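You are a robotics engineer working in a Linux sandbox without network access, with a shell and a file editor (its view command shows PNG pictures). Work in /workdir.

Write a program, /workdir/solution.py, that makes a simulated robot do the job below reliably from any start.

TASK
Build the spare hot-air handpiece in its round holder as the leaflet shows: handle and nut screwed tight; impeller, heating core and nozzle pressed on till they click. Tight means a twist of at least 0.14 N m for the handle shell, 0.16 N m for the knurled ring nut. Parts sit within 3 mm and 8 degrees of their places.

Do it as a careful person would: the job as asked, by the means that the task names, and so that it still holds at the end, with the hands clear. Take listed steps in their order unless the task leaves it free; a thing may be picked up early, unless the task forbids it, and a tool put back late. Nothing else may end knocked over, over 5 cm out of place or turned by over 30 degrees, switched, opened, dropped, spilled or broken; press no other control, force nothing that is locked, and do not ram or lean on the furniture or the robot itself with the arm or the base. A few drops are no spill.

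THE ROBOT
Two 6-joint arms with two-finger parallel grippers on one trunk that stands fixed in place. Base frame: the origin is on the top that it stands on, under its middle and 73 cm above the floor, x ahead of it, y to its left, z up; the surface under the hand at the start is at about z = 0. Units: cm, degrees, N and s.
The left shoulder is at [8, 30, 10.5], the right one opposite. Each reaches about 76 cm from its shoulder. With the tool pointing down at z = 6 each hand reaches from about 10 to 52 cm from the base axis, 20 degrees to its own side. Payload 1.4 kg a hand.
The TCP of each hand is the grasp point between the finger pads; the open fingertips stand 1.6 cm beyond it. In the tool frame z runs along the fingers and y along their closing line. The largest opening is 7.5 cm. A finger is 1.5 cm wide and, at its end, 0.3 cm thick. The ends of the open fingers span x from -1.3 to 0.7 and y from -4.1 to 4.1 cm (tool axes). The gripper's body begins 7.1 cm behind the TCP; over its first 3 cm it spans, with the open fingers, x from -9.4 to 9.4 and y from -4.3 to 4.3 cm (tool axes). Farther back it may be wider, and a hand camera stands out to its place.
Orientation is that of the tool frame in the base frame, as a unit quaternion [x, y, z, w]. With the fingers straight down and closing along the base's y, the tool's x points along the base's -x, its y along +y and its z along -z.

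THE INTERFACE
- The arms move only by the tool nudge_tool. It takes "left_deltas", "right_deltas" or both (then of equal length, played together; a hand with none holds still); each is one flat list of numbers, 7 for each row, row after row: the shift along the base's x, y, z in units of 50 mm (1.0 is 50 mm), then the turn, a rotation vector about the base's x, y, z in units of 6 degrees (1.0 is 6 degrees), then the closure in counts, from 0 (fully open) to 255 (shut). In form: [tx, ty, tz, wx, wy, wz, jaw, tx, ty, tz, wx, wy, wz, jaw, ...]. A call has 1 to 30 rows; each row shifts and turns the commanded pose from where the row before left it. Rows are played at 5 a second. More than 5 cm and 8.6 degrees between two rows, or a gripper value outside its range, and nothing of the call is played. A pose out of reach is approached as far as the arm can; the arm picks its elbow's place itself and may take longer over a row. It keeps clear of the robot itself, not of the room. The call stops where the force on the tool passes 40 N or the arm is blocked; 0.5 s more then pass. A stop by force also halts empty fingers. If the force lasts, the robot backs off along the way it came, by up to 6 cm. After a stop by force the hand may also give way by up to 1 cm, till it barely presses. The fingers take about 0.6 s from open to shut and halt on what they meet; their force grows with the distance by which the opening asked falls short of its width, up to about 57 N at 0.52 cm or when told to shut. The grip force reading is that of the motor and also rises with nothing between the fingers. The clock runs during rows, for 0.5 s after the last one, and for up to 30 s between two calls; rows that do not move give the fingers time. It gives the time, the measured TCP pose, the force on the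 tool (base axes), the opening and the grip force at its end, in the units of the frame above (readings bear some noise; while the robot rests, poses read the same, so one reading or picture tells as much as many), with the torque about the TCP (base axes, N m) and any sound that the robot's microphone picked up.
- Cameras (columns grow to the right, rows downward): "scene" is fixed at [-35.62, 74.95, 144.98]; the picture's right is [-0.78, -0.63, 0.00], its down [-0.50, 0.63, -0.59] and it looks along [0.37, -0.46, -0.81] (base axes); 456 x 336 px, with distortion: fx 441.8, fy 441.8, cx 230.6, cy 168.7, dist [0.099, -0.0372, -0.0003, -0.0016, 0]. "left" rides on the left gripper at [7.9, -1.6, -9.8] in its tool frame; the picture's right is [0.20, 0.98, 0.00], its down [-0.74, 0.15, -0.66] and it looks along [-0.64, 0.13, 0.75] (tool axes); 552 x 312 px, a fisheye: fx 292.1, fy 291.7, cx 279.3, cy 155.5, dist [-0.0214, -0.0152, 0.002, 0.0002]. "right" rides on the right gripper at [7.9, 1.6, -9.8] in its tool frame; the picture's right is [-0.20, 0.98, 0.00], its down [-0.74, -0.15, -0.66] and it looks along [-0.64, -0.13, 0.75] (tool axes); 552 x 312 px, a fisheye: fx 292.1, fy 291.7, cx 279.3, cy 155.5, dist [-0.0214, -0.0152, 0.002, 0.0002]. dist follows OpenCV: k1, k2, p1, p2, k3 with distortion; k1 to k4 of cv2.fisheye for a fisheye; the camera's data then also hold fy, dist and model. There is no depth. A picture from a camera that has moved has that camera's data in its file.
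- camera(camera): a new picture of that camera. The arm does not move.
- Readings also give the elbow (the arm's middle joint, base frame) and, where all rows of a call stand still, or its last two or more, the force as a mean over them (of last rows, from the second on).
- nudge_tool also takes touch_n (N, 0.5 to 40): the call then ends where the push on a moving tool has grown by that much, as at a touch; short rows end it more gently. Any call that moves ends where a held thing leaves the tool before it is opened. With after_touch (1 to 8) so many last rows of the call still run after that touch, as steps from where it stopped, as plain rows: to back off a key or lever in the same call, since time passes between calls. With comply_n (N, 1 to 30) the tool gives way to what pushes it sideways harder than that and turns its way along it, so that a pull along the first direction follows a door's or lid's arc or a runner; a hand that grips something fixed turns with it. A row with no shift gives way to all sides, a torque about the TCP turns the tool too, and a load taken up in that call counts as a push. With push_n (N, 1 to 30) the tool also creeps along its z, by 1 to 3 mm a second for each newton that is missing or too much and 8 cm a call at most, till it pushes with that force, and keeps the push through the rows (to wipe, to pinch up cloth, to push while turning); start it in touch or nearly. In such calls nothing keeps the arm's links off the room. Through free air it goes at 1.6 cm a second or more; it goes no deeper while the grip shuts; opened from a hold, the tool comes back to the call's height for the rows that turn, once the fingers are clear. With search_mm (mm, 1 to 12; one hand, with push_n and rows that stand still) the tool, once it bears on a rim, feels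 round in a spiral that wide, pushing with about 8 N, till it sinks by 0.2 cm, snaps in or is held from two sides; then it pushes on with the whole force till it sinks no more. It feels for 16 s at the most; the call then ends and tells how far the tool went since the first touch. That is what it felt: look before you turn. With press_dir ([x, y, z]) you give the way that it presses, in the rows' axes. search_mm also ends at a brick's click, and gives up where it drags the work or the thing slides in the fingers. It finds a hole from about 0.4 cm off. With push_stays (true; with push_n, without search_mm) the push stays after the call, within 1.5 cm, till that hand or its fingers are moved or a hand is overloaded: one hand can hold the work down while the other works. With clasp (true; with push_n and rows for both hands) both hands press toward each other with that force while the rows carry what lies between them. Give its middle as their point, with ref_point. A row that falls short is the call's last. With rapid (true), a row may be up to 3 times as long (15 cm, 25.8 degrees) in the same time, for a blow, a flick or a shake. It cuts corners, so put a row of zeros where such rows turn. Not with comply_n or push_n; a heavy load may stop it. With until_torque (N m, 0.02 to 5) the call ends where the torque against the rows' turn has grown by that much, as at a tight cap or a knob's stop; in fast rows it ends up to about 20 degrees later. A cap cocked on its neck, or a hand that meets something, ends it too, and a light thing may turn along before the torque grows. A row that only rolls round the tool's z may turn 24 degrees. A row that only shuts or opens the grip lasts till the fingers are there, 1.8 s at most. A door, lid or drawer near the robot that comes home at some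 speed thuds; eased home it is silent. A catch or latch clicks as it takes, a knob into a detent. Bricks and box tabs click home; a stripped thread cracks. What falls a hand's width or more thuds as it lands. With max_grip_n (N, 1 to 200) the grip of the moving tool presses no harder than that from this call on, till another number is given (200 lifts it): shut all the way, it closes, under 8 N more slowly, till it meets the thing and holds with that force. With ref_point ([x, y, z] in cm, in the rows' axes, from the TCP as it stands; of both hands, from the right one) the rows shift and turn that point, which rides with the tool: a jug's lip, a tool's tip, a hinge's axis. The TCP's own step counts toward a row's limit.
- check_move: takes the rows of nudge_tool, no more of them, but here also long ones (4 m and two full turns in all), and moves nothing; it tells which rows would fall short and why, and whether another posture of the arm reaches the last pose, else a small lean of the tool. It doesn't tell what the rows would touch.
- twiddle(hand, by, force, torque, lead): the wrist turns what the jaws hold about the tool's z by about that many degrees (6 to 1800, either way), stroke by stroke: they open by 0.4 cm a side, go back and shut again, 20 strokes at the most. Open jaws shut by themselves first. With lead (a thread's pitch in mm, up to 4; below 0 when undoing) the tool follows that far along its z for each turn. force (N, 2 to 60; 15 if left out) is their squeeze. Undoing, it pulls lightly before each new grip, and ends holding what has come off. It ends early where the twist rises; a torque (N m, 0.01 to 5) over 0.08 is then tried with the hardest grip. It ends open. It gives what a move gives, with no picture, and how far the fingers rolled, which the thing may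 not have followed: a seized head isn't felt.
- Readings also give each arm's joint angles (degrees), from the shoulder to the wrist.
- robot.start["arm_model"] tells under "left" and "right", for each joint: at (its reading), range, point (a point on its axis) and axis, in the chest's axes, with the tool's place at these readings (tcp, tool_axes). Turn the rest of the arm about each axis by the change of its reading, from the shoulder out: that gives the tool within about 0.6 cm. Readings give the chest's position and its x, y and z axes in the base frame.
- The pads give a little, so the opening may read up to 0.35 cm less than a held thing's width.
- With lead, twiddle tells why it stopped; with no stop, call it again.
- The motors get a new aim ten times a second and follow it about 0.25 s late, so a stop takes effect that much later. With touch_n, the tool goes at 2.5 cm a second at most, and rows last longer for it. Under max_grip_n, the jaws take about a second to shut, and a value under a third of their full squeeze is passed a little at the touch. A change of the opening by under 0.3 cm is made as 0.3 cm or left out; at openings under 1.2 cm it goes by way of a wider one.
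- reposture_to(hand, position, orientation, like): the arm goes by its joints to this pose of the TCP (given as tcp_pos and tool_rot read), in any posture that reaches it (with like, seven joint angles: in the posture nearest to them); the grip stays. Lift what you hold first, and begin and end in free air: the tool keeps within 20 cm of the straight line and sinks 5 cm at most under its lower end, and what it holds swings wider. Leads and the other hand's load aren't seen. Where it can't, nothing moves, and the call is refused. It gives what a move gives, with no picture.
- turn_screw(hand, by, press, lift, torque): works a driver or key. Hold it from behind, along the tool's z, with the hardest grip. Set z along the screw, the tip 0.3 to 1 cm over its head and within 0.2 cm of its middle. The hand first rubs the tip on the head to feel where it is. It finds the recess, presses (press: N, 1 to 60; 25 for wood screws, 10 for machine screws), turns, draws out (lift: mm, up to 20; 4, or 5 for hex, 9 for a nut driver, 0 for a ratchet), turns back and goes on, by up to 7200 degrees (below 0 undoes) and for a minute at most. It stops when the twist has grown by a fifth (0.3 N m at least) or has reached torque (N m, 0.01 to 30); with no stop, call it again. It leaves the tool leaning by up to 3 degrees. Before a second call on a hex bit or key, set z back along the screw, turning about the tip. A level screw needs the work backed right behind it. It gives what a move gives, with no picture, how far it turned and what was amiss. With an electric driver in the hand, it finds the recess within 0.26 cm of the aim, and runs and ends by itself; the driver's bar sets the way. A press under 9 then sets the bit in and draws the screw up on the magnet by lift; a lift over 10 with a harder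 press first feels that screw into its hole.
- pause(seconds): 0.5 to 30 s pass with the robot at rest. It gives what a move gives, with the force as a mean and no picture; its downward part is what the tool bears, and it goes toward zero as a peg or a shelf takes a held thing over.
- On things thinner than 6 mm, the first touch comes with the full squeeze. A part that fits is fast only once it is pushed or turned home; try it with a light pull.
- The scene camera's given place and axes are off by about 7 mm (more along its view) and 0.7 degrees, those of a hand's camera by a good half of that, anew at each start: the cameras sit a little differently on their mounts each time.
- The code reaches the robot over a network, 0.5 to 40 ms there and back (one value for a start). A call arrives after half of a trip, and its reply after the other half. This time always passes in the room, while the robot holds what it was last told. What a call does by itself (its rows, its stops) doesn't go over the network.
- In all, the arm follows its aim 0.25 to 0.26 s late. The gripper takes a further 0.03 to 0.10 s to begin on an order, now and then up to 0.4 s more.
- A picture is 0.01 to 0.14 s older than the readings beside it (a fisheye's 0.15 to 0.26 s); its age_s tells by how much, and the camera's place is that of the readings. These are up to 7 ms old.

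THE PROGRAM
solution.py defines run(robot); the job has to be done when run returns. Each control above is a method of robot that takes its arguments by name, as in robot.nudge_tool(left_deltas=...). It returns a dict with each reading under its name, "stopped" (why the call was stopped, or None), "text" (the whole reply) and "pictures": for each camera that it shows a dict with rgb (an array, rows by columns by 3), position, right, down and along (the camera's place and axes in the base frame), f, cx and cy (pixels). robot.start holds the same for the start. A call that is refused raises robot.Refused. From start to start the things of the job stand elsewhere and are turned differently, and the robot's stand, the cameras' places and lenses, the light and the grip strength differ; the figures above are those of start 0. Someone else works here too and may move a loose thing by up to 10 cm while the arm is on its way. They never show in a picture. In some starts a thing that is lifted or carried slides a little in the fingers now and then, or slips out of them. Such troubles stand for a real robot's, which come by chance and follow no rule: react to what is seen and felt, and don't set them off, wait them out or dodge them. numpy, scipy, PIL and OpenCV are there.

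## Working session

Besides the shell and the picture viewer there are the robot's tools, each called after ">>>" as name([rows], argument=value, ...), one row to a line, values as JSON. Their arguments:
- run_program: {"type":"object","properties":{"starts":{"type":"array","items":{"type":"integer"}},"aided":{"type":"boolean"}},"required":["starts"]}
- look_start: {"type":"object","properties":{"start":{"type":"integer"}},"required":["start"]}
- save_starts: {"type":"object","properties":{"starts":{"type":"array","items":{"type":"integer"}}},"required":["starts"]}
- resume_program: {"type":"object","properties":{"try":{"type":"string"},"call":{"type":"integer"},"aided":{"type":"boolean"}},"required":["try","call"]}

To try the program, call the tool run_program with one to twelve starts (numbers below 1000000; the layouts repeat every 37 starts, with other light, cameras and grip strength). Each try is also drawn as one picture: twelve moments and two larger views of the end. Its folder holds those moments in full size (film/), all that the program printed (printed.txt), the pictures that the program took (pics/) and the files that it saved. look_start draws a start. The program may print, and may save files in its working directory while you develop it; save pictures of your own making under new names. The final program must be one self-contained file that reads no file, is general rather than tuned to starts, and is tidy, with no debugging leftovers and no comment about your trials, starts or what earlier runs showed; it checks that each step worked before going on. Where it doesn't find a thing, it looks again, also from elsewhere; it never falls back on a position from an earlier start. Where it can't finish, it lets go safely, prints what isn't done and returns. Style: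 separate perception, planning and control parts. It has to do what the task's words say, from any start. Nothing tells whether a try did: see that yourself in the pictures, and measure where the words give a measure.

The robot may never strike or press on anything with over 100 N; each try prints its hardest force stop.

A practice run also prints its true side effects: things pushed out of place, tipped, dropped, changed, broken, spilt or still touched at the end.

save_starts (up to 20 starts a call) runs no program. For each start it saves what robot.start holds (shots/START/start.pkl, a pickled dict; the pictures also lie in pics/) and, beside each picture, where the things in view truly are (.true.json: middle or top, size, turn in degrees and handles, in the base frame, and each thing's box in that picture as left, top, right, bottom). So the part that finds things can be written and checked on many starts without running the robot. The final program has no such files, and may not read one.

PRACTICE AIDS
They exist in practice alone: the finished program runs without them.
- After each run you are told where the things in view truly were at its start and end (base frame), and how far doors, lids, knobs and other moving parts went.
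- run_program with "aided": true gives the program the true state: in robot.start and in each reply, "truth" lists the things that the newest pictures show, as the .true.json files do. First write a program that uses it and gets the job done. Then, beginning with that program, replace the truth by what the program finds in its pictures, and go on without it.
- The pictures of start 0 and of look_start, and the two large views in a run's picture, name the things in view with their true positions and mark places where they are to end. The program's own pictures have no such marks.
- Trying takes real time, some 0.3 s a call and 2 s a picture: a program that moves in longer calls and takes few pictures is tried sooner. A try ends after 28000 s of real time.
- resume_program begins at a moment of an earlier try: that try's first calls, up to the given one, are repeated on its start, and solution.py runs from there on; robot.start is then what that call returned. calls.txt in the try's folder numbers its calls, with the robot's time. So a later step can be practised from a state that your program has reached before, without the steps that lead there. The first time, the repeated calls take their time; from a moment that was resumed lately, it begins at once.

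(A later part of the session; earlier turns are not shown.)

```bash
cd /workdir; cat dev/aid.py dev/full.py dev/sv.py dev/mk.py dev/lib.py; cat dev/t12.py
```

```text
import pickle, time, traceback
np.set_printoptions(precision=2,suppress=True,linewidth=250)
#LIB
T0=time.time()
LOG=open('log.txt','w')
def log(*a):
    print(*a,file=LOG,flush=True)
def fmt(x):
    if isinstance(x,np.ndarray) and x.shape==(6,): return str((x*np.r_[[10]*3,[1/DEG]*3]).round(1))
    if isinstance(x,float): return '%.2f'%x
    return str(x)
class Spy:
    def __init__(s,robot): s.r=robot; s.start=robot.start; s.Refused=robot.Refused; s.truth={}; s.n=0; s.job=None; s.last=robot.start; s.when={}; s.upd(robot.start)
    def upd(s,r):
        for t in r.get('truth') or []:
            n=SHORT.get(t['name'],t['name']); o=s.truth.get(n); s.truth[n]=t
            if s.job and o and n in SHAPES and n in s.job.world.loose:
                d=np.subtract(t['centre'],o['centre'])
                if np.linalg.norm(d)>0.35 and np.linalg.norm(s.job.world.loose[n].middle-t['centre'])>0.35+(n=='drum'): log('%d t=%.0f TRUTH-MOVED'%(s.n,s.last['t']),n,o['centre'],'->',t['centre'],'tilt',o['tilt'],t['tilt'],'last seen call',s.when.get(n))
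            s.when[n]=s.n
        if r.get('truth') is not None: s.seen=[SHORT.get(t['name']) for t in r['truth']]
        elif not hasattr(s,'seen'): s.seen=[]
    def __getattr__(s,k):
        def f(**kw):
            r=getattr(s.r,k)(**kw); s.n+=1; s.upd(r)
            if k!='camera':
                s.last=r
                extra=[l for l in r['text'].split('\n') if not l.startswith(('t:','left_','right_','chest','left joints allow','right joints allow','stops so far')) and l.strip()]
                if extra or r['stopped']: log('   [call %d t=%.0f]'%(s.n,r['t']),{a:b for a,b in kw.items() if 'deltas' not in a},'STOP' if r['stopped'] else '','|',' / '.join(extra)[:300])
            return r
        return f
def pack(p):
    return dict(rgb=cv2.imencode('.png',p.rgb)[1],focal=p.focal,centre=p.centre,lens=p.lens,q=p.q,play=p.play,gap=p.gap,side=p.calibration.side,other=p.other_arm[1:])
def snapshot(job,name,**more):
    st=dict(loose={n:b.pose for n,b in job.world.loose.items()},built={n:b.pose for n,b in job.world.built.items()},
      arms={s:(a.calibration.values,a.jaw,a.slack,a.held and a.held.name,a.grip,a.engaged,a.opening,a.q) for s,a in job.arms.items()},fix=[(f.pose,f.half) for f in job.furniture],
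      missing=job.missing,done=job.done,clicked=bool(job.rig.clicked),call=job.rig.robot.n,model=job.rig.robot.start['arm_model'],chest=job.rig.robot.start['chest position'],truth=job.rig.robot.truth,**more)
    pickle.dump(st,open('s%04d_%s.pkl'%(job.rig.robot.n,name),'wb'))
def note(self,kind,*w):
    try: note2(self,kind,*w)
    except Exception: log('note failed',traceback.format_exc())
def note2(self,kind,*w):
    spy=self.rig.robot; spy.job=self
    def tr(b):
        t=spy.truth.get(b.name)
        if t is None: return '%s z %.2f tilt %.1f'%(b.name,b.foot[2],angle_between(b.axis,EZ)/DEG)
        T=truth_pose(t); m=T[:3,3]+T[:3,2]*b.shape.height/2
        return '%s z %.2f tilt %.1f/%s err %s%s'%(b.name,b.foot[2],angle_between(b.axis,EZ)/DEG,t['tilt'],((b.middle-m)*10).round(1),' yaw %.0f'%(wrap(azimuth(b.pose[:3,0])-azimuth(T[:3,0]))/DEG) if b.name=='drum' else '')
    head='%d t=%.0f w=%.0f %s'%(spy.n,spy.last['t'],time.time()-T0,kind)
    if kind=='take':
        n,p,b,tw,worth=w; log(head,tr(b),'moved',fmt(tw),'worth %.2f'%worth)
        cv2.imwrite('v%04d_take_%s.jpg'%(spy.n,n),draw(p,[b],around=b.middle,half=b.shape.reach*1.5,size=400))
        snapshot(self,'take_'+n,pics=[pack(p)],body=(n,b.pose))
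    elif kind in('gone','found'):
        b,ps=w; log(head,tr(b),b.middle)
        cv2.imwrite('v%04d_%s_%s.jpg'%(spy.n,kind,b.name),np.hstack([draw(p,[b],around=b.middle,half=b.shape.reach*2.5,size=300) for p in best_views(ps,b,4)]))
        snapshot(self,kind+'_'+b.name,pics=[pack(p) for p in ps],body=(b.name,b.pose))
    elif kind in('measure','HEIGHT'):
        n,ps,b=w[:3]; g=w[3] if kind=='measure' else b.parent
        log(head,tr(b),'| rel',(to_local(g.pose,b.foot)*10)[:2].round(1),'sup',np.array([[o.support() if o.count else -1 for x in (b,g) for o in [Outline(p,x,[b]+list(self.world.built.values()))]] for p in ps]).ravel(),'play',(np.array([np.linalg.norm(p.play[3:]) for p in ps])/DEG).round(1),*(['exp %.2f worth %.2f'%w[3:]] if kind=='HEIGHT' else []))
        B=[b]+[x for x in self.world.built.values() if x is not b]
        cv2.imwrite('v%04d_%s_%s.jpg'%(spy.n,kind[:4],n),np.hstack([draw(p,bb,around=b.foot,half=4.5,size=360) for p in ps[:2] for bb in (B,[])]))
        snapshot(self,kind[:4]+'_'+n,pics=[pack(p) for p in ps],body=(n,b.pose))
    elif kind=='survey':
        log(head,'holder',self.world.built['holder'].foot,'missing',list(self.missing),'furniture',len(self.furniture)); log('   ',' | '.join(tr(b) for b in self.world.loose.values()))
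        snapshot(self,'survey',pics=[pack(p) for p in w[0]])
    elif kind=='PLAN':
        n,p=w
        log(head,n,'cost %.1f'%p.cost,p.side,*([] if p.side is None else ['early',p.early,'skew %.0f'%(p.skew/DEG),'from',self.world.loose[n].middle.round(0),'tool',(self.world.loose[n].pose@p.grip)[:3,2],'->',(p.goal@p.grip)[:3,2],'to',p.goal[:3,3].round(0)]))
    elif kind=='done':
        log(head,w[0].name); snapshot(self,'done_'+w[0].name)
    elif kind=='SETBACK':
        log(head,w[0],'@',[f.name for f in traceback.extract_tb(w[0].__traceback__)][1:]); snapshot(self,'setback')
    else: log(head,*[fmt(x) for x in w])
Scout.note=note
def load_state(job,st):
    job.world.loose={n:on_bench(Body(n,np.array(p)),0.25) for n,p in st['loose'].items()}
    job.world.built={}
    for n,p in st['built'].items():
        b=Body(n,np.array(p))
        if n=='holder': job.world.built[n]=on_bench(b)
        else: job.world.build([s for s in STEPS if s.name==n][0],b.foot[2])
    job.furniture=[Block(np.array(p),h) for p,h in st['fix']]; job.world.fixtures=job.furniture+neighbours(job.world)
    job.missing={n:None if p is None else np.array(p) for n,p in st['missing'].items()}; job.done=list(st['done']); job.rig.clicked=st['clicked']
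    for s,(v,jaw,slack,held,grip,engaged,opening,q) in st['arms'].items():
        a=job.arms[s]; a.calibration.values=np.array(v); a.jaw=jaw; a.slack=np.array(slack); a.engaged=engaged; a.opening=opening
        if held: a.grip=np.array(grip); a.held=Body(held,a.tool@inverse(a.grip))
def run(robot):
    job=Job(Spy(robot))
    try:
        if STATE:
            load_state(job,STATE); job.survey=lambda: job.recover()
            do=job.do; done=list(job.done); job.done=[]
            job.do=lambda step: None if step.name in done else do(step)
        job.run()
    except Exception:
        log('CRASH',traceback.format_exc()); snapshot(job,'crash')
    log('END',job.done[-1:],len(job.done),'t=%.0f w=%.0f'%(job.rig.robot.last['t'],time.time()-T0))
def load_survey(k):
    f=sorted(glob.glob('/workdir/runs/*_start%d/sv.pkl'%k))[-1]; S=pickle.load(open(f,'rb'))
    cal={s:Calibration(Chain(S['model'][s],np.array([0,0,S['chest'][2]])),s) for s in SIDES}
    pics=[];T={}
    for d in S['D']:
        p=dict(d['pic']); p['rgb']=cv2.imdecode(p['rgb'],1); o=SIDES[d['side']=='left']
        pics.append(Picture(p,cal[d['side']],d['gap'],d['slack'],(cal[o],*d['other'])))
        T.update({t['name']:t for t in d['truth']})
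    return cal,pics,T
KS=[0,1,2,3,4,5,7,8,10,12,14,16]
def true_bodies(T):
    B=[Body(SHORT[n],truth_pose(t)).expect([.04,.04,.01 if t['tilt']<45 else .05],(0.01 if t['tilt']<45 else 0.5)*DEG) for n,t in T.items() if n in SHORT]
    c=T['scrap tray']['centre']
    return B+[Body('holder',make_pose((c[0]+6.5,c[1]+40.5,0),about(2,np.pi))).expect([.3,.3,.01],.01*DEG,2*DEG)]
def load_ref(k):
    cal,pics,T=load_survey(k); v,pl,poses=pickle.load(open('/workdir/dev/ref%d.pkl'%k,'rb'))
    for s in SIDES: cal[s].values=v[s]
    for p,x in zip(pics,pl): p.play=x; p.refresh()
    return cal,pics,{n:Body(n,p) for n,p in poses.items()}
def cal_error(pics,ref,B):
    """per picture: error (cm) of where the parts seem to be, and after removing the common rigid part"""
    A=[];Bp=[]
    for p,r in zip(pics,ref):
        X=np.array([b.middle for b in B.values()]); u=r.project(X); ok=r.contains(u)&(np.linalg.norm(X-r.eye,axis=1)<45)
        for x,uu in zip(X[ok],u[ok]): A.append(p.on_level(uu,x[2])); Bp.append(x)
    A,Bp=np.array(A),np.array(Bp); M=np.c_[Bp[:,:2],np.ones(len(A))]; fit=M@np.linalg.lstsq(M,A[:,:2],rcond=None)[0]
    e=np.linalg.norm(A[:,:2]-fit,axis=1)
    return 'abs %.2f rel med %.2f p90 %.2f max %.2f'%(np.linalg.norm(A-Bp,axis=1).mean(),np.median(e),np.percentile(e,90),e.max())
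def load_snap(f):
    st=pickle.load(open(sorted(glob.glob(f))[0],'rb'))
    cal={s:Calibration(Chain(st['model'][s],np.array([0,0,st['chest'][2]])),s) for s in SIDES}
    for s in SIDES: cal[s].values=st['arms'][s][0]
    pics=[]
    for d in st.get('pics',[]):
        p=Picture.__new__(Picture); p.calibration=cal[d['side']]; p.gap=d['gap']; p.other_arm=(cal[SIDES[d['side']=='left']],*d['other']); p.rgb=cv2.imdecode(d['rgb'],1)
        p.smooth=cv2.GaussianBlur(p.rgb.astype(np.float32),(0,0),0.6); p.focal,p.centre,p.lens,p.q,p.play=d['focal'],d['centre'],d['lens'],d['q'],d['play']; p.refresh(); pics.append(p)
    W=World(); W.loose={n:on_bench(Body(n,p),0.2) for n,p in st['loose'].items()}
    for n,p in st['built'].items():
        if n=='holder': W.built[n]=on_bench(Body(n,p))
        else: W.build([s for s in STEPS if s.name==n][0],p[2,3]).pose=p
    W.fixtures=[Block(p,h) for p,h in st['fix']]+neighbours(W)
    return st,cal,pics,W
# usage: mk.py main.py [state.pkl]  -> builds solution.py for development
import sys,glob,pickle,numpy as np
src=''.join(open(f).read() for f in sorted(glob.glob('/workdir/src/[a-f]_*.py')))
lib=open('/workdir/dev/lib.py').read(); lib=lib[lib.index('LONG='):lib.index('def include')]
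aid=open('/workdir/dev/aid.py').read().replace('#LIB',lib)
def plain(x):
    if isinstance(x,np.ndarray): return x.tolist()
    if isinstance(x,dict): return {k:plain(v) for k,v in x.items()}
    if isinstance(x,(list,tuple)): return [plain(v) for v in x]
    if isinstance(x,np.generic): return x.item()
    return x
st='STATE=%r\n'%(plain({k:v for k,v in pickle.load(open(sys.argv[2],'rb')).items() if k not in('pics','model','truth')}) if len(sys.argv)>2 else None)
open('/workdir/solution.py','w').write(src+aid+st+open(sys.argv[1]).read())
import glob, pickle, sys
for _f in sorted(glob.glob('/workdir/src/[a-e]_*.py')): exec(compile(open(_f).read(),_f,'exec'))
np.set_printoptions(precision=2,suppress=True,linewidth=200)
LONG={'drum':'blower drum','motor':'blower motor','damper':'yellow damper ring','impeller':'white impeller','handle':'handle shell','sleeve':'blue grip sleeve','trim':'red trim ring','core':'ceramic heating core','mica':'mica sleeve','barrel':'steel barrel','insulator':'orange insulating ring','nut':'knurled ring nut','guard':'perforated heat guard','nozzle':'brass nozzle'}
SHORT={v:k for k,v in LONG.items()}
def truth_pose(t):
    y,ti=np.radians([t['yaw'],t['tilt']]); c=np.array(t['centre'],float)
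    if t['tilt']<45: R=about(2,y-np.pi/2)
    else: R=about(2,y)@about(1,ti)
    if t['name']=='blower drum': c=c-R[:,0]
    return make_pose(c-R[:,2]*t['size'][2]/2,R)
def grid(ims,nc):
    h=max(i.shape[0] for i in ims); w=max(i.shape[1] for i in ims)
    ims=[np.pad(i,((0,h-i.shape[0]),(0,w-i.shape[1]),(0,0))) for i in ims]
    while len(ims)%nc: ims.append(np.zeros_like(ims[0]))
    return np.vstack([np.hstack(ims[i:i+nc]) for i in range(0,len(ims),nc)])
def draw(pic,bodies,sc=1.5,around=None,size=300,half=None,gamma=0.75,text=None,others=()):
    if around is None: M=np.array([[-sc,0,551*sc],[0,-sc,311*sc]]); wh=(int(552*sc),int(312*sc))
    else:
        uv=pic.project(around); sc=size/2/(half*292/np.linalg.norm(around-pic.eye)); M=np.array([[-sc,0,uv[0]*sc+size/2],[0,-sc,uv[1]*sc+size/2]]); wh=(size,size)
    im=cv2.warpAffine((255*(pic.rgb[...,::-1]/255.)**gamma).astype('u1'),M,wh,flags=cv2.INTER_CUBIC)
    for k,o in enumerate(outlines_of([pic],bodies,others)):
        col=(255,0,255) if o.body is bodies[0] else (255,255,0)
        for u in o.place()[1]: cv2.circle(im,tuple(((M[:,:2]@u+M[:,2])*16).astype(int)),12,col,-1,cv2.LINE_AA,4)
    if text: cv2.putText(im,text,(3,14),0,0.5,(0,255,255),1)
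    return im
def include(f):
    exec(compile(open('/workdir/dev/'+f).read().split("\nif __name__")[0],f,'exec'),globals())
def plot(series,w=500,h=220,title='',x=None):
    im=np.full((h,w,3),255,'u1'); S=[np.asarray(s,float) for s in series]
    lo=min(np.nanmin(s) for s in S); hi=max(np.nanmax(s) for s in S)+1e-9
    cols=[(0,0,220),(0,150,0),(220,0,0),(0,150,200),(150,0,150),(100,100,100)]
    Y=lambda v:h-10-(v-lo)/(hi-lo)*(h-30)
    cv2.line(im,(0,int(Y(0))),(w,int(Y(0))),(200,200,200))
    for s,c in zip(S,cols*3):
        xx=np.arange(len(s)) if x is None else np.asarray(x)
        P=np.c_[5+(xx-xx.min())/(np.ptp(xx)+1e-9)*(w-10),Y(s)]
        cv2.polylines(im,[(P*16).astype('i4')],False,c,1,cv2.LINE_AA,4)
    cv2.putText(im,'%s [%.2f, %.2f]'%(title,lo,hi),(3,13),0,0.45,(0,0,0),1); return im
exec(open('/workdir/dev/lib.py').read()); include('sv.py')
def err(st,b):
    t=st['truth'][b.name]; T=truth_pose(t); return (b.middle-T[:3,3]-T[:3,2]*b.shape.height/2)*10, wrap(azimuth(b.pose[:3,0])-azimuth(T[:3,0]))/DEG
print(clear_grips('drum').mean(0))
for k in (0,1,2,4,5,7):
    st,cal,pics,W=load_snap('runs/030_start%d/s*_survey.pkl'%k); b=W.loose['drum']; turned_right(pics,b); e=err(st,b)[1]
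    sv=dict(W.loose)
    st,cal,pics,W=load_snap('runs/030_start%d/s*_found_drum.pkl'%k); b=W.loose['drum']; turned_right(pics,b); e2=err(st,b)[1]
    print(k,'yaw err %.0f %.0f'%(e,e2), 'stub',stub_doubts(pics,b,b.pose@SPINS[::4]))
    st,cal,pics,W=load_snap('runs/030_start%d/s*_done_drum.pkl'%k) if k!=5 else (None,)*4
    if st:
        p=Transfers(W,cal,'motor').to_stack(STEPS[1]); print('   motor',p.cost,p.early,to_world(p.goal@p.grip,FINGER_TIP.corners[:2])[:,2]+p.early)
    if k==2:
        for f in sorted(glob.glob('runs/030_start2/s*_take_*')):
            st,cal,pics,W=load_snap(f); n=st['body'][0]
            if n in W.loose:
                pics[0].play=np.zeros(6); pics[0].refresh(); b,w=follow_part(pics,sv[n],[o for o in W.bodies if o.name!=n]); print('  ',n,err(st,sv[n])[0],err(st,b)[0],'%.2f'%w,pics[0].play*np.r_[10,10,10,57,57,57])
```

```bash
cd /workdir; cat src/d_planning.py | head -330
```

```text
# ======================================================================================================================
# Planning: the leaflet's steps, grips, viewpoints and routes
# ======================================================================================================================

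# Heights of a part's foot: at its mouth it begins to slide on or into its guide, at its rest it stops by itself,
# and at its seat it is home.
Step = namedtuple("Step", "name guide mouth rest seat finish")
STEPS = [
    Step("drum", "holder", 2.8, 0.8, 0.8, None),
    Step("motor", "drum", 2.3, 1.2, 1.2, None),
    Step("damper", "motor", 5.2, 2.2, 2.2, None),
    Step("impeller", "motor", 6.4, 5.42, 5.3, "click"),
    Step("handle", "drum", 4.8, 4.35, 3.85, "screw"),
    Step("sleeve", "handle", 16.05, 8.42, 8.42, None),
    Step("trim", "handle", 16.05, 13.42, 13.42, None),
    Step("core", "handle", 16.95, 16.2, 16.05, "click"),
    Step("mica", "core", 22.45, 17.05, 17.05, None),
    Step("barrel", "mica", 22.05, 16.05, 16.05, None),
    Step("insulator", "barrel", 23.45, 16.3, 16.3, None),
    Step("nut", "barrel", 23.45, 15.45, 14.97, "screw"),
    Step("guard", "barrel", 23.45, 17.68, 17.68, None),
    Step("nozzle", "barrel", 23.45, 23.2, 22.27, "click"),
]
# The stretch of each part's height where the pads may take it.
WALLS = {"drum": (0, 3.15), "motor": (0, 3.95), "damper": (0, 2.8), "impeller": (0, 1.4), "handle": (4.8, 12.1),
         "sleeve": (0, 5), "trim": (0, 1.2), "core": (1.1, 6.3), "mica": (0, 5), "barrel": (0.3, 7.4),
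         "insulator": (0, 0.8), "nut": (0, 2.45), "guard": (0, 3.2), "nozzle": (0, 1.35)}
SKEWS, ROLLS = np.array([0, 16, -16, 32, -32, 46, -46]) * DEG, np.array([0, 7.5]) * DEG
JOINT_ROOM, FINGER_ROOM, RELEASE_ROOM, BACK_OFF, HOVER = 4 * DEG, 0.8, 0.35, 5.0, 1.0
LONGEST_LEVER, REGRIP_COST, RELAY_COST = 14, 9, 8

# An arm, its grip, how it comes at the part, and where it brings it. early is None for a relay on the bench,
# else how far above its rest on the stack the part is let go.
Transfer = namedtuple("Transfer", "cost side grip skew gap goal early")


def width_of(name):
    return 2 * SHAPES[name].radius_at(np.mean(WALLS[name]) - 0.1, np.mean(WALLS[name]) + 0.1)


def open_gap(name, room=FINGER_ROOM):
    return min(width_of(name) + 2 * room, OPEN_GAP)


class World:
    """All that the arms must keep clear of: the bench, the fixtures, the loose parts and what is built so far."""

    def __init__(self):
        self.loose, self.built, self.fixtures = {}, {}, []

    @property
    def bodies(self):
        return list(self.built.values()) + list(self.loose.values())

    @property
    def top(self):
        return max(body.at(body.shape.height)[2] for body in self.built.values())

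    def build(self, step, height):
        """Notes that the step's part is on the stack with its foot at this height."""
        guide = self.built[step.guide]
        body = Body(step.name, make_pose(np.r_[guide.foot[:2], height], self.built["holder"].pose[:3, :3]))
        self.built[step.name] = body.expect([0.03, 0.03, 0.04], 0.25 * DEG, 2 * DEG if step.name == "drum" else 1e-3, parent=guide)
        return body

    def distance(self, points, without=(), horizon=3.0):
        """How far points are from the nearest thing; beyond the horizon, things are not looked for."""
        flat = points.reshape(-1, 3)
        columns, distance = flat.T.copy(), np.minimum(flat[:, 2], horizon)
        low, high = columns.min(1) - horizon, columns.max(1) + horizon
        for thing in [body for body in self.bodies if body.name not in without] + self.fixtures:
            first, last = thing.bounds
            if (first < high).all() and (last > low).all():
                near = np.flatnonzero((columns[1] > first[1] - horizon) & (columns[1] < last[1] + horizon))
                for i in (0, 2):
                    near = near[np.abs(columns[i, near] - (first[i] + last[i]) / 2) < (last[i] - first[i]) / 2 + horizon]
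                distance[near] = np.minimum(distance[near], thing.distance(flat[near]))
        return distance.reshape(points.shape[:-1])


class Skin:
    """Points on a hand, in tool axes, in patches; each patch needs a least room."""

    def __init__(self, side, gap):
        pieces = [(to_world(frame, hull.skin), need) for frame in finger_frames(gap)
                  for hull, need in ((FINGER_TIP, 0.12), (FINGER_ROOT, 0.3))]
        pieces += [(hull.skin, 0.7) for hull in (HAND_BODY, HAND_WRIST, CAMERA_STALK, CAMERA_HEAD[side])]
        patches = []
        while pieces:
            points, need = pieces.pop()
            if len(points) > 16:
                pieces += [(half, need) for half in np.array_split(points[points[:, np.ptp(points, axis=0).argmax()].argsort()], 2)]
            else:
                spans = np.linalg.norm(points[:, None] - points, axis=2).max(1)
                patches.append((np.resize(points, (16, 3)), need, points[spans.argmin()], spans.min()))
        self.points, self.needs, self.middles, self.radii = (np.array(column) for column in zip(*patches))

    def room(self, world, tools, least, enough, without=()):
        """The room at each patch for many tool poses: exact between least and enough, if no other patch has less."""
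        apart = world.distance(to_world(tools, self.middles), without, (self.radii + enough).max())
        unsure = (apart - self.radii < enough) & (apart >= least).all(1, keepdims=True)
        pose, patch = np.nonzero(unsure)
        if len(pose):
            apart[unsure] = world.distance(to_world(tools[pose], self.points[patch]), without, np.max(enough)).min(1)
        return np.minimum(apart, enough)


@functools.lru_cache(None)
def hand_skin(side, gap):
    return Skin(side, gap)


def hand_spheres(tools, side):
    y = CAMERA_MOUNT[side][1, 3]
    return to_world(tools, np.array([(-4.4, 0, -18), (-4.4, 0, -13), (8, y, -10.6), (3, 0, -11), (-1, 0, 0)] + [
        (x, s * y, z) for x, y, z in ((-1.5, 2.8, -8), (-7, 2.8, -8), (-2, 3, -3.5), (0, 2, 0)) for s in (1, -1)]))


def arm_spheres(calibration, q):
    frames = calibration.frames(q)
    return np.concatenate([link_spheres(frames), hand_spheres(frames[..., 6, :, :], calibration.side)], -2)


def arms_apart(spheres, other):
    """The room between an arm (many postures) and the spheres of the other arm."""
    squares = (spheres ** 2).sum(-1)[..., None] + (other ** 2).sum(-1) - 2 * spheres @ other.T
    return np.sqrt(np.maximum(squares.min((-1, -2)), 0)) - 2 * LINK_RADIUS


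def body_room(calibration, q, tools):
    """How much nearer the hand could come to its own base, upper arm or trunk before the robot holds it back."""
    base, spheres = calibration.chain.base, hand_spheres(tools, calibration.side)
    room = np.minimum(spheres[..., 0].min(1) - 2, 3.0)
    near = np.linalg.norm(spheres - base - 10 * EZ, axis=2).min(1) < 19
    points = to_world(tools[near], hand_skin(calibration.side, OPEN_GAP).points[:, ::3].reshape(-1, 3))
    shoulder, elbow = np.moveaxis(calibration.chain.frames(q[near])[:, 1:3, None, :3, 3], 1, 0)
    along = np.clip(((points - shoulder) * unit(elbow - shoulder)).sum(2, keepdims=True), 0, None)
    from_arm = np.linalg.norm(points - shoulder - along * unit(elbow - shoulder), axis=2) - 4.4
    from_base = Block(make_pose(base), (0, 6, 3)).distance(points) - 5.2
    room[near] = np.minimum(room[near], np.minimum(from_arm, from_base).min(1))
    return room


def posture_cost(calibration, tools):
    """What it costs to hold these tool poses: infinite out of reach, little with all joints far from their ends."""
    q = calibration.solve(tools)
    room = np.minimum(calibration.chain.room(q), 78 * DEG - np.abs(q[:, 4]))
    near = np.full(len(q), -1.0)
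    near[room > JOINT_ROOM] = body_room(calibration, q[room > JOINT_ROOM], tools[room > JOINT_ROOM])
    cost = (np.maximum(16 * DEG - room, 0) / (8 * DEG)) ** 2 + (q[:, 4] / (50 * DEG)) ** 2 + (q[:, 5] / (140 * DEG)) ** 2
    return np.where(near > 0, cost + 2 * np.maximum(1.8 - near, 0) ** 2, np.inf)


def press_cost(calibration, tools):
    """What it costs to press straight down in these poses: infinite where the wrist would give way too far."""
    chain, q = calibration.chain, calibration.solve(tools)
    levers = chain.levers(q, EZ)
    at_wrist = np.linalg.norm(levers[..., 3:], axis=-1)
    possible = (chain.room(q + 26 * levers / chain.STIFFNESS) > DEG) & (at_wrist < LONGEST_LEVER)
    return np.where(possible, 15 * chain.softness(q, EZ), np.inf)


def crowding_cost(world, side, tools, gap, without):
    """What it costs to have the hand at these poses: infinite in touch with something, nothing in the open."""
    skin = hand_skin(side, round(gap, 1))
    ratio = (skin.room(world, tools, skin.needs, 3 * skin.needs, without) / skin.needs).min(1)
    return np.where(ratio >= 1, 0.6 * (3 - ratio) ** 2, np.inf)


def backed_off(tools, distance):
    return shifted(tools, -distance * tools[..., :3, 2])


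def on_finger(points, margin):
    """Whether points (tool axes), seen along the closing line, lie within the fingers' outline grown by margin."""
    x, z = points[..., 0], points[..., 2]
    return (z < 1.56 + margin) & (x < 0.58 + margin) & (x > -0.67 - 0.855 * (1.55 - z) - 1.3 * margin)


@functools.lru_cache(None)
def grips_of(name):
    """Tool poses in the part's frame that pinch its wall, and their costs: less for a longer line of contact."""
    shape, (low, high) = Shape(PROFILES[name]), WALLS[name]
    wall = np.arange(low + 0.025, high, 0.05)[:, None] * EZ
    wider = [(x * np.sqrt(r * r - width_of(name) ** 2 / 4), 0, h) for h in np.arange(0, shape.height, 0.1)
             for r in [shape.radius_at(h - 0.05, h + 0.05)] if r > width_of(name) / 2 + 0.15 for x in (-1, 0, 1)]
    heights = np.arange(high - 0.6, max(low - 1.0, -0.1), -0.4 if high - low < 4.5 else -0.8)
    pitches, depths = np.r_[0:91:10, 105, 120, 140], np.linspace(0.5, 1.25, 2 if high - low > 1.3 else 4)
    hand = hand_skin("left", round(open_gap(name), 1))
    grips, costs = [], []
    for pitch, height, depth in itertools.product(np.unique([pitches, -pitches]), heights, depths):
        grip = make_pose(rotation=about(1, -pitch * DEG) @ TOOL_DOWN) @ make_pose(-depth * EZ)
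        grip = shifted(grip, (height - to_world(grip, FINGER_TIP.corners[:2])[:, 2].min()) * EZ)
        lines = [to_local(grip, wall + error * EX) for error in (-0.15, 0.15)]
        contact = 0.05 * min((on_finger(line, 0) & (line[:, 2] > -1)).sum() for line in lines)
        clear = not (wider and on_finger(to_local(grip, np.array(wider)), 0.3).any())
        if contact >= 0.3 and clear and (shape.distance(to_world(grip, hand.points)).T > 1.3 * hand.needs).all():
            grips.append(grip)
            costs.append(3 * max(1.5 - contact, 0) ** 2 + 0.3 * abs(pitch) / 90)
    return np.array(grips), np.array(costs)


@functools.lru_cache(None)
def clear_grips(name):
    """For each grip and spin, whether the hand keeps clear of what stands out from the part."""
    block, tools = SHAPES[name].block, SPINS @ grips_of(name)[0][:, None]
    if block is None:
        return np.ones(tools.shape[:2], bool)
    points = np.vstack([hand_skin("left", round(gap, 1)).points.reshape(-1, 3) for gap in (width_of(name), open_gap(name))])
    return np.array([block.distance(to_world(row, points)).min(1) > 0.7 for row in tools])


def path_cost(world, calibration, mask, stations, without=()):
    """The cost of passing these (tool poses, opening) stations, for the entries of the mask; no opening: reach only."""
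    posture, crowding = np.where(mask, 0.0, np.inf), np.zeros(mask.shape)
    for tools, gap in stations:
        left = np.isfinite(posture + crowding)
        posture[left] = np.maximum(posture[left], posture_cost(calibration, tools[left]))
        left = np.isfinite(posture + crowding)
        if gap is not None and left.any():
            crowding[left] = np.maximum(crowding[left], crowding_cost(world, calibration.side, tools[left], gap, without))
    return posture + crowding


def bench_costs(world, calibration, name, tools, gap, mask=True):
    """The cost of taking a part from the bench, or setting it down, at each of these tool poses."""
    mask = mask & (tools[..., 2, 2] < -0.5) & (np.abs(tools[..., 2, 1]) < 0.3)
    stations = [(tools, gap), (backed_off(tools, 2), gap), (backed_off(tools, BACK_OFF), gap), (shifted(tools, 4 * EZ), None)]
    return path_cost(world, calibration, mask, stations, [name]) + 6 * tools[..., 2, 1] ** 2


def skewed(tools, skew):
    """Tool poses turned about the upright through their fingertips. Closing there turns a lying part into the grip."""
    tips = backed_off(tools, -0.8)[..., :3, 3]
    return make_pose(tips, about(2, skew)) @ make_pose(-tips) @ tools


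def pick_costs(world, calibration, body, mask):
    """For each grip and spin, the cost of taking a part from the bench, and the (skew, roll, opening) to come at it with."""
    name, lying = body.name, abs(body.axis[2]) < 0.6
    ways, costs = [], []
    for skew, roll, room in itertools.product(SKEWS if lying else [0], ROLLS if lying else [0], (FINGER_ROOM, 0.5)):
        gap = min(open_gap(name, room) / np.cos(skew) + 2.5 * abs(np.tan(skew)), OPEN_GAP)
        extra = 12 * (skew != 0) + 20 * abs(skew) + 3 * (roll != 0) + 12 * (FINGER_ROOM - room)
        tools = skewed(body.pose @ make_pose(rotation=about(2, roll)) @ SPINS @ grips_of(name)[0][:, None], skew)
        costs.append(extra + bench_costs(world, calibration, name, tools, gap, mask & (np.min(costs or [np.inf], 0) > extra + 2)))
        ways.append((skew, roll, gap))
    return np.min(costs, 0), np.array(ways)[np.argmin(costs, 0)]


def rest_pose(world, step):
    return shifted(world.built["holder"].pose, step.rest * EZ)


def release_heights(step):
    """How far above its rest a part may be let go, to slide down the rest of its guide by itself."""
    return [height for height in (0, 0.3, 0.6, 1.0, 1.5, 2.5, 3.5) if height < 0.7 * (step.mouth - step.rest)]


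def stays_put(step):
    """Whether a part stays straight on its guide when it is let go before it is home."""
    return step.mouth - step.rest > 0.5 or step.finish == "screw"


def place_costs(world, calibration, step, mask):
    """For each grip and spin, the cost of putting the part on the stack, and how far above its rest it is let go."""
    width, gap = width_of(step.name), open_gap(step.name, RELEASE_ROOM)
    tools = rest_pose(world, step) @ SPINS @ grips_of(step.name)[0][:, None]
    regrip = pressing = np.zeros(tools.shape[:2])
    if step.finish == "click":
        regrip = regrip + (REGRIP_COST if stays_put(step) else np.inf)
        pressing = np.minimum(press_cost(calibration, tools), regrip)
    above = shifted(tools, (world.top + HOVER - step.rest) * EZ)
    base = path_cost(world, calibration, mask & np.isfinite(pressing), [(above, width), (shifted(above, 0.7 * EZ), None)],
                     without=[step.name])
    best, early = np.full(base.shape, np.inf), np.zeros(base.shape)
    for height in release_heights(step):
        low, extra = shifted(tools, height * EZ), 2.5 * height + (regrip if height else pressing)
        stations = [(low, width), (shifted(low, -0.25 * EZ), gap), (backed_off(low, 2), gap), (backed_off(low, BACK_OFF), gap),
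                    (shifted(low, (above - low)[..., :3, 3] / 2), width)]
        cost = extra + np.maximum(base, path_cost(world, calibration, best > base + extra, stations, without=[step.name]))
        early, best = np.where(cost < best, height, early), np.minimum(cost, best)
    return best, early


def release_height(world, calibration, step, tool, planned):
    """Where to let go of a part, from the tool pose that would hold it at its rest as it now sits in the hand; or None."""
    skin = hand_skin(calibration.side, round(open_gap(step.name, RELEASE_ROOM), 1))
    for height in release_heights(step):
        tools = shifted(tool, np.linspace(height, step.mouth + 0.6 - step.rest, 4)[:, None] * EZ)
        clear = skin.room(world, tools, 0, skin.needs, [step.name]) >= 0.3 * skin.needs
        if height >= planned and clear.all() and calibration.chain.room(calibration.solve(tools)).min() > DEG:
            return height
    return None


def free_spots(world, name, count=4):
    """Places on the bench near the holder where there is room to set a part down."""
    holder = world.built["holder"].foot
    grid = holder + box_corners(np.arange(-19, 12, 2), np.arange(-26, 27, 2), [0])
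    room = [np.hypot(*(grid - body.middle)[:, :2].T) - body.shape.reach for body in world.bodies if body.name != name]
    room = np.min(room + [block.distance(grid + h * EZ) - 1 for block in world.fixtures for h in (2, 10)], 0)
    worth = np.minimum(room, 9) - 0.12 * np.linalg.norm(grid - holder * (0.9, 0.5, 0), axis=1)
    worth[room < SHAPES[name].reach + 1] = -np.inf
    spots = []
    while len(spots) < count and np.isfinite(worth.max()):
        spots.append(grid[worth.argmax()])
        worth[np.linalg.norm(grid - spots[-1], axis=1) < 10] = -np.inf
    return spots


class Relay:
    """A part set down on a free spot, standing or lying, so that it can be taken again with another grip or hand."""

    def __init__(self, world, calibrations, name, spot, lying):
        grips, index = grips_of(name)[0], np.arange(len(SPINS))
        self.columns = (index[:, None] * (not lying) + index) % len(SPINS)
        settled = [resting(name, lying_tilt(name)) @ SPINS[roll] for roll in (0, 12)] if lying else [np.eye(4)]
        leaning = [resting(name, lean * DEG) for lean in (10, -10, 20, -20, 30, -30)] if name == "nozzle" and not lying else []
        self.poses, self.costs = {}, {}
        for move, choices in (("take", settled), ("put", settled + leaning)):
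            steepness = np.minimum(-(np.array(choices) @ grips[:, None])[..., 2, 2], 0.75)
            self.poses[move] = make_pose(spot) @ SPINS @ np.array(choices)[steepness.argmax(1), None]
            self.costs[move] = self.costs["take"] if move == "put" and not leaning else {
                side: bench_costs(world, calibration, name, self.poses[move] @ grips[:, None], open_gap(name))
                for side, calibration in calibrations.items()}

    def pose(self, grip, spin, end):
```

```bash
cd /workdir; cat src/d_planning.py | tail -n +331
```

```text
        return self.poses["put"][grip, self.columns[spin, end]]

    def by_heading(self, move, side):
        """Costs by grip, by the grip's spin on the part, and by the part's heading on the spot."""
        return self.costs[move][side][:, self.columns]

    def onward(self, ahead):
        """From what lies ahead of each grip and spin once the part is taken again, the same for setting it down here."""
        taken = np.min([(self.by_heading("take", side) + costs[..., None]).min((0, 1)) for side, costs in ahead.items()], 0)
        return {side: self.by_heading("put", side) + taken + RELAY_COST for side in ahead}


class Transfers:
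    """The search for a loose part's next move. With a generator the costs are shaken, to avoid a move that went wrong."""

    def __init__(self, world, calibrations, name, generator=None):
        self.world, self.calibrations, self.name = world, calibrations, name
        self.grips, self.grip_costs = grips_of(name)
        self.clear = clear_grips(name)
        self.shake = 0 if generator is None else generator.uniform(0, 4, (len(self.grips), len(SPINS)))
        self.picks = {side: pick_costs(world, calibration, world.loose[name], self.clear)
                      for side, calibration in calibrations.items()}
        self.ahead = dict.fromkeys(calibrations, np.inf)
        self.best = Transfer(np.inf, *[None] * 6)

    def consider(self, side, costs, goal, early=None):
        """Takes in the costs, by grip, spin and heading, of what may follow a pick; goal gives the part's pose for them."""
        picks, ways = self.picks[side]
        self.ahead[side] = np.minimum(self.ahead[side], costs.min(2) + self.grip_costs[:, None])
        total = (picks + self.shake + self.grip_costs[:, None])[..., None] + costs
        grip, spin, end = np.unravel_index(total.argmin(), total.shape)
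        if total[grip, spin, end] < self.best.cost:
            skew, roll, gap = ways[grip, spin]
            spun = make_pose(rotation=about(2, roll)) @ SPINS[spin]
            self.best = Transfer(total[grip, spin, end], side, spun @ self.grips[grip], skew, gap,
                                 goal(grip, spin, end) @ inverse(spun), None if early is None else early[grip, end])

    def consider_stack(self, step, within_reach):
        """Considers the grips that can, or those that cannot, be had on the part as it lies."""
        for side, calibration in self.calibrations.items():
            grips = np.isfinite(self.picks[side][0]).any(1) == within_reach
            places, early = place_costs(self.world, calibration, step, grips[:, None] & self.clear)
            self.consider(side, np.where(np.eye(len(SPINS)) + (self.name != "drum"), places[:, None], np.inf),
                          lambda grip, spin, end: rest_pose(self.world, step) @ SPINS[end], early)

    def consider_relays(self, relays):
        for relay, onward in [(relay, relay.onward(self.ahead)) for relay in relays]:
            for side, costs in onward.items():
                self.consider(side, costs, relay.pose)

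    def relays(self, lying):
        return [Relay(self.world, self.calibrations, self.name, spot, lying) for spot in free_spots(self.world, self.name)]

    def to_stack(self, step):
        """The move to the stack, or to the first of up to two relays that open a way there."""
        self.consider_stack(step, True)
        if self.best.cost > RELAY_COST + 7:
            self.consider_stack(step, False)
            relays = self.relays(False)
            self.consider_relays(relays)
            if self.best.cost > 2 * RELAY_COST + 7:
                self.consider_relays(relays + self.relays(True))
        return self.best

    def aside(self):
        """The move to any free spot."""
        self.ahead = dict.fromkeys(self.ahead, np.zeros((len(self.grips), len(SPINS))))
        self.consider_relays(self.relays(abs(self.world.loose[self.name].axis[2]) < 0.6))
        return self.best


def plan_set_down(world, calibration, name, grip):
    """Poses, best first, in which a part that is held with this grip can be set down on the bench."""
    tilts = np.r_[0, 15 * DEG, 30 * DEG, lying_tilt(name)]
    rests = np.array([SPINS[::2, None] @ resting(name, tilt) @ SPINS for tilt in tilts])
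    poses = make_pose(np.reshape(free_spots(world, name, 6), (-1, 1, 1, 1, 3))) @ rests
    costs = bench_costs(world, calibration, name, poses @ grip, open_gap(name)) + np.array([0, 8, 16, 5])[:, None, None]
    return poses[np.isfinite(costs)][np.argsort(costs[np.isfinite(costs)])]


def world_at(world, step):
    """The world as it will be when the turn of a later step has come."""
    later = World()
    later.fixtures, later.built, later.loose = world.fixtures, dict(world.built), dict(world.loose)
    for earlier in STEPS[:STEPS.index(step)]:
        later.loose.pop(earlier.name, None)
        later.build(earlier, earlier.seat)
    return later


def plan_strokes(world, calibrations, body):
    """How to screw a part on: the cost, the arm, and its tool poses in the part's frame from a stroke's start to its end."""
    grips, grip_costs = grips_of(body.name)
    tools, gap, plans = body.pose @ SPINS @ grips[:, None], open_gap(body.name, 0.55), []
    for side, calibration in calibrations.items():
        stations = [(shifted(tools, -0.3 * EZ), gap), (backed_off(tools, 2), gap), (backed_off(tools, BACK_OFF), gap)]
        costs = path_cost(world, calibration, tools[..., 2, 2] < -0.2, stations, [body.name])
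        for count in range(3, 10):
            spans = (np.arange(len(SPINS))[:, None] - np.arange(count)) % len(SPINS)
            rolls = np.abs(np.diff(calibration.solve(tools)[..., 5][:, spans], axis=2)).max(2)
            total = np.where(rolls < 1, costs[:, spans].mean(2) + grip_costs[:, None] + 24 / count, np.inf)
            grip, first = np.unravel_index(total.argmin(), total.shape)
            plans.append((total[grip, first], side, SPINS[spans[first]] @ grips[grip]))
    return min(plans, key=lambda plan: plan[0])


def plan_press(world, calibrations, body):
    """How to press a part home with a stiff arm: the cost, the arm, and its tool pose in the part's frame."""
    grips, grip_costs = grips_of(body.name)
    tools, gap, plans = body.pose @ SPINS @ grips[:, None], open_gap(body.name, 0.55), []
    for side, calibration in calibrations.items():
        stations = [(shifted(tools, -0.2 * EZ), gap), (backed_off(tools, 2), gap), (backed_off(tools, 3.5), gap)]
        costs = path_cost(world, calibration, tools[..., 2, 2] < -0.2, stations, [body.name])
        total = costs + grip_costs[:, None] + press_cost(calibration, tools)
        grip, spin = np.unravel_index(total.argmin(), total.shape)
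        plans.append((total[grip, spin], side, SPINS[spin] @ grips[grip]))
    return min(plans, key=lambda plan: plan[0])


def viewpoints(calibration, target, distances, elevations):
    """Reachable tool poses whose camera has the target in the clear part of its picture, with their costs and eyes."""
    grid = np.array(list(itertools.product(np.arange(24) * 15, elevations, np.arange(18) * 20, (-22, 0, 22)))) * DEG
    toward = about(2, grid[:, 0]) @ about(1, np.pi / 2 + grid[:, 1])
    rotation = toward @ about(2, grid[:, 2]) @ about(0, -9 * DEG) @ about(1, grid[:, 3])
    cameras = np.concatenate([make_pose(target - d * toward[:, :, 2], rotation) for d in distances])
    tools = cameras @ inverse(calibration.mount)
    cost = posture_cost(calibration, tools) + 0.2 * np.tile(grid[:, 3] != 0, len(distances))
    reachable = np.isfinite(cost)
    return tools[reachable], cost[reachable], cameras[reachable, :3, 3]


def room_for(world, calibration, q, gap, other, load=None):
    """The room round an arm in these postures: from the things, from the other arm's spheres, and round its load."""
    frames = calibration.frames(q)
    tools, links = frames[:, 6], link_spheres(frames)
    room = hand_skin(calibration.side, round(gap, 1)).room(world, tools, 0, 3.5).min(1)
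    room = np.minimum(room, world.distance(links[:, 5:], horizon=7).min(1) - LINK_RADIUS + 1)
    if load is not None:
        room = np.minimum(room, world.distance(to_world(tools, load), horizon=3.5).min(1))
    room = np.minimum(room, body_room(calibration, q, tools) + 2.0)
    return np.minimum(room, arms_apart(np.concatenate([links, hand_spheres(tools, calibration.side)], 1), other) - 1)


JOINT_LEVERS = np.array([40, 35, 30, 24, 20, 13.0])


def way(a, b):
    return np.linalg.norm((b - a) * JOINT_LEVERS, axis=-1)


def between(a, b, spacing):
    return a + (b - a) * np.linspace(0, 1, int(way(a, b) / spacing) + 2)[:, None]


def via_postures(calibration, start, goal, count, generator):
    """Postures that a route may pass: its ends and blends of them, raised, drawn in or backed off."""
    share = generator.choice([0.0, 1.0, 0.25, 0.5, 0.75], (count, 1), p=[0.29, 0.29, 0.14, 0.14, 0.14])
    tools = calibration.tool(start + share * (goal - start))
    outward = unit((tools[:, :3, 3] - calibration.chain.base) * (1, 1, 0))
    size, up, out, back, lean = generator.uniform((0.1, -3, -20, 0, -0.4), (1, 22, 6, 10, 0.8), (count, 5)).T[..., None]
    shift = up * EZ + out * outward - back * tools[:, :3, 2] + generator.normal(0, 5, (count, 1)) * np.cross(EZ, outward)
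    q = calibration.solve(make_pose(tools[:, :3, 3] + size * shift, turn(size * lean * np.cross(outward, EZ)) @ tools[:, :3, :3]))
    return q[(calibration.chain.room(q) > JOINT_ROOM) & (np.abs(q[:, 4]) < 75 * DEG)]


def plan_route(room, calibration, start, goal):
    """Corners, in joint angles, of a free route; near its ends it may be as close to things as the ends are."""
    ends, generator = np.array([start, goal]), np.random.default_rng(0)
    end_room = np.minimum(room(ends) - 0.25, 2.0)

    def free(q):
        return room(q) > np.minimum((end_room + 0.12 * way(q[:, None], ends)).min(1), margin)

    def open_way(a, b):
        return free(between(a, b, 1.5)).all()

    def grow(tree, via):
        branches = tree[:1] + sorted(tree[1:], key=lambda branch: way(branch[-1], via))[:2]
        grown = next(([branch + [via]] for branch in branches if open_way(branch[-1], via)), [])
        tree += grown
        return grown

    trees = [[[start]], [[goal]]]
    for count, margin in ((150, 2.5), (300, 2.0), (600, 1.3)):
        if open_way(start, goal):
            return ends
        vias = via_postures(calibration, start, goal, count, generator)
        for via in sorted(vias[free(vias)], key=lambda q: way(start, q) + way(q, goal)):
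            reached = grow(trees[0], via) + grow(trees[1], via)
            if len(reached) == 2:
                rest, corners = reached[0][1:] + reached[1][-2::-1], [start]
                while rest:
                    last = next(i for i in reversed(range(len(rest))) if i == 0 or open_way(corners[-1], rest[i]))
                    corners, rest = corners + [rest[last]], rest[last + 1:]
                return np.array(corners)
    return None


FROM_THE_SIDE, FROM_ABOVE = ((17, 21, 26, 31, 37), (5, 18, 32, 46)), ((30, 36, 42), (48, 62, 78))


def plan_view(world, calibration, q_now, gap, target, others, ranges, across=(), hands=()):
    """Postures, best first, from which an arm's camera sees the target, at one of the (distances, elevations) of ranges.

    others are spheres to keep clear of, across are directions that the line of sight should be square to,
    and hands are the (tool, opening, side) of hands that may hide the target.
    """
    tools, cost, eyes = viewpoints(calibration, target, *ranges)
    sight, q = unit(target - eyes), calibration.solve(tools)
    cost = cost + np.linalg.norm(target - eyes, axis=1) / 7 + way(q_now, q) / 100
    cost = cost + 7 * ((sight @ unit(np.reshape(across, (-1, 3))).T) ** 2).sum(1)
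    lines = target - sight[:, None] * np.arange(5, 17, 1.5)[:, None]
    order = np.argsort(cost + 6 * (world.distance(lines).min(1) < 0.7))[:1500]
    order = order[room_for(world, calibration, q[order], gap, others) > 3.2][:60] if len(order) else order
    ring = target + 1.2 * np.vstack([heading(np.arange(6) * np.pi / 3) + h * EZ for h in (-0.5, 0.5)])
    for i in order:
        hidden = hand_hides(tools[i], gap, eyes[i], ring, 0.1)
        for tool, opening, side in hands:
            hidden |= hand_hides(tool, opening, eyes[i], ring, 0.1, side)
        cost[i] += 6 * hidden.mean()
    return q[order[np.argsort(cost[order])]]


def parking(calibration):
    """Postures for an arm that is not needed: drawn in, high, and turned outward a little or more."""
    outward = np.sign(calibration.chain.base[1]) * np.array([20, 50, 80]) * DEG
    return calibration.solve(make_pose(calibration.chain.base + 21 * heading(outward) + 20 * EZ,
                                       about(2, outward) @ about(1, -22 * DEG) @ TOOL_DOWN))


# The first look round, for the left arm: each pass has the base joint's stations and the other five joints (degrees).
PASSES = [((70, 35, 0, -35, -68), (-7, 6, -12, 0, 0)),
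          ((-48, -20, 8, 36, 64, 92), (-20, 34, -19, -44, 72)),
          ((50, 25, 0, -25, -50, -74), (-3, 18, -21, 47, -85))]
BENCH = np.array([(0, -52), (66, 74)])
ROBOT_BLOCKS = [Block(make_pose((-1, 0, 40)), (4, 4, 40)), Block(make_pose((0, 0, 2)), (5.5, 5.5, 2))] + [
    Block(make_pose((6, y, 4)), (4.5, 4.5, 4)) for y in (30, -30)]


def keep_out(y, half_width, height, back):
    """Blocks over a stretch of the bench where things of this height may stand anywhere, and a leaflet along its back."""
    return [Block(make_pose((40, y, 0)), (36, half_width, height)),
            Block(make_pose((back, y, 0), about(1, LEAFLET_LEAN)) @ make_pose((10, 0, 15)), (10, half_width, 15))]


def neighbours(world):
    """Blocks over the neighbours' places, which begin on both sides of the parts."""
    x, y, _ = world.built["holder"].foot
    edges = [(sign, max([sign * y + 47] + [sign * body.middle[1] + 8 for body in world.bodies])) for sign in (1, -1)]
    return [block for sign, edge in edges for block in keep_out(sign * (edge + 40), 40, 7.5, x + 6)]


def sweep(side):
    """The postures from which an arm first looks at the bench."""
    mirror = np.array([-1, 1, 1, 1, -1, -1]) if side == "right" else 1
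    return np.array([(station, *joints) for stations, joints in PASSES for station in stations]) * mirror * DEG


def raised(calibration, tool):
    """A pose straight above a tool that points down, high enough to be over any part, and leaning so that it is in reach."""
    outward = unit((tool[:3, 3] - calibration.chain.base) * (1, 1, 0))
    return nudged(tool, np.r_[max(19 - tool[2, 3], 0) * EZ - 3 * outward, 22 * DEG * np.cross(outward, EZ)])
```

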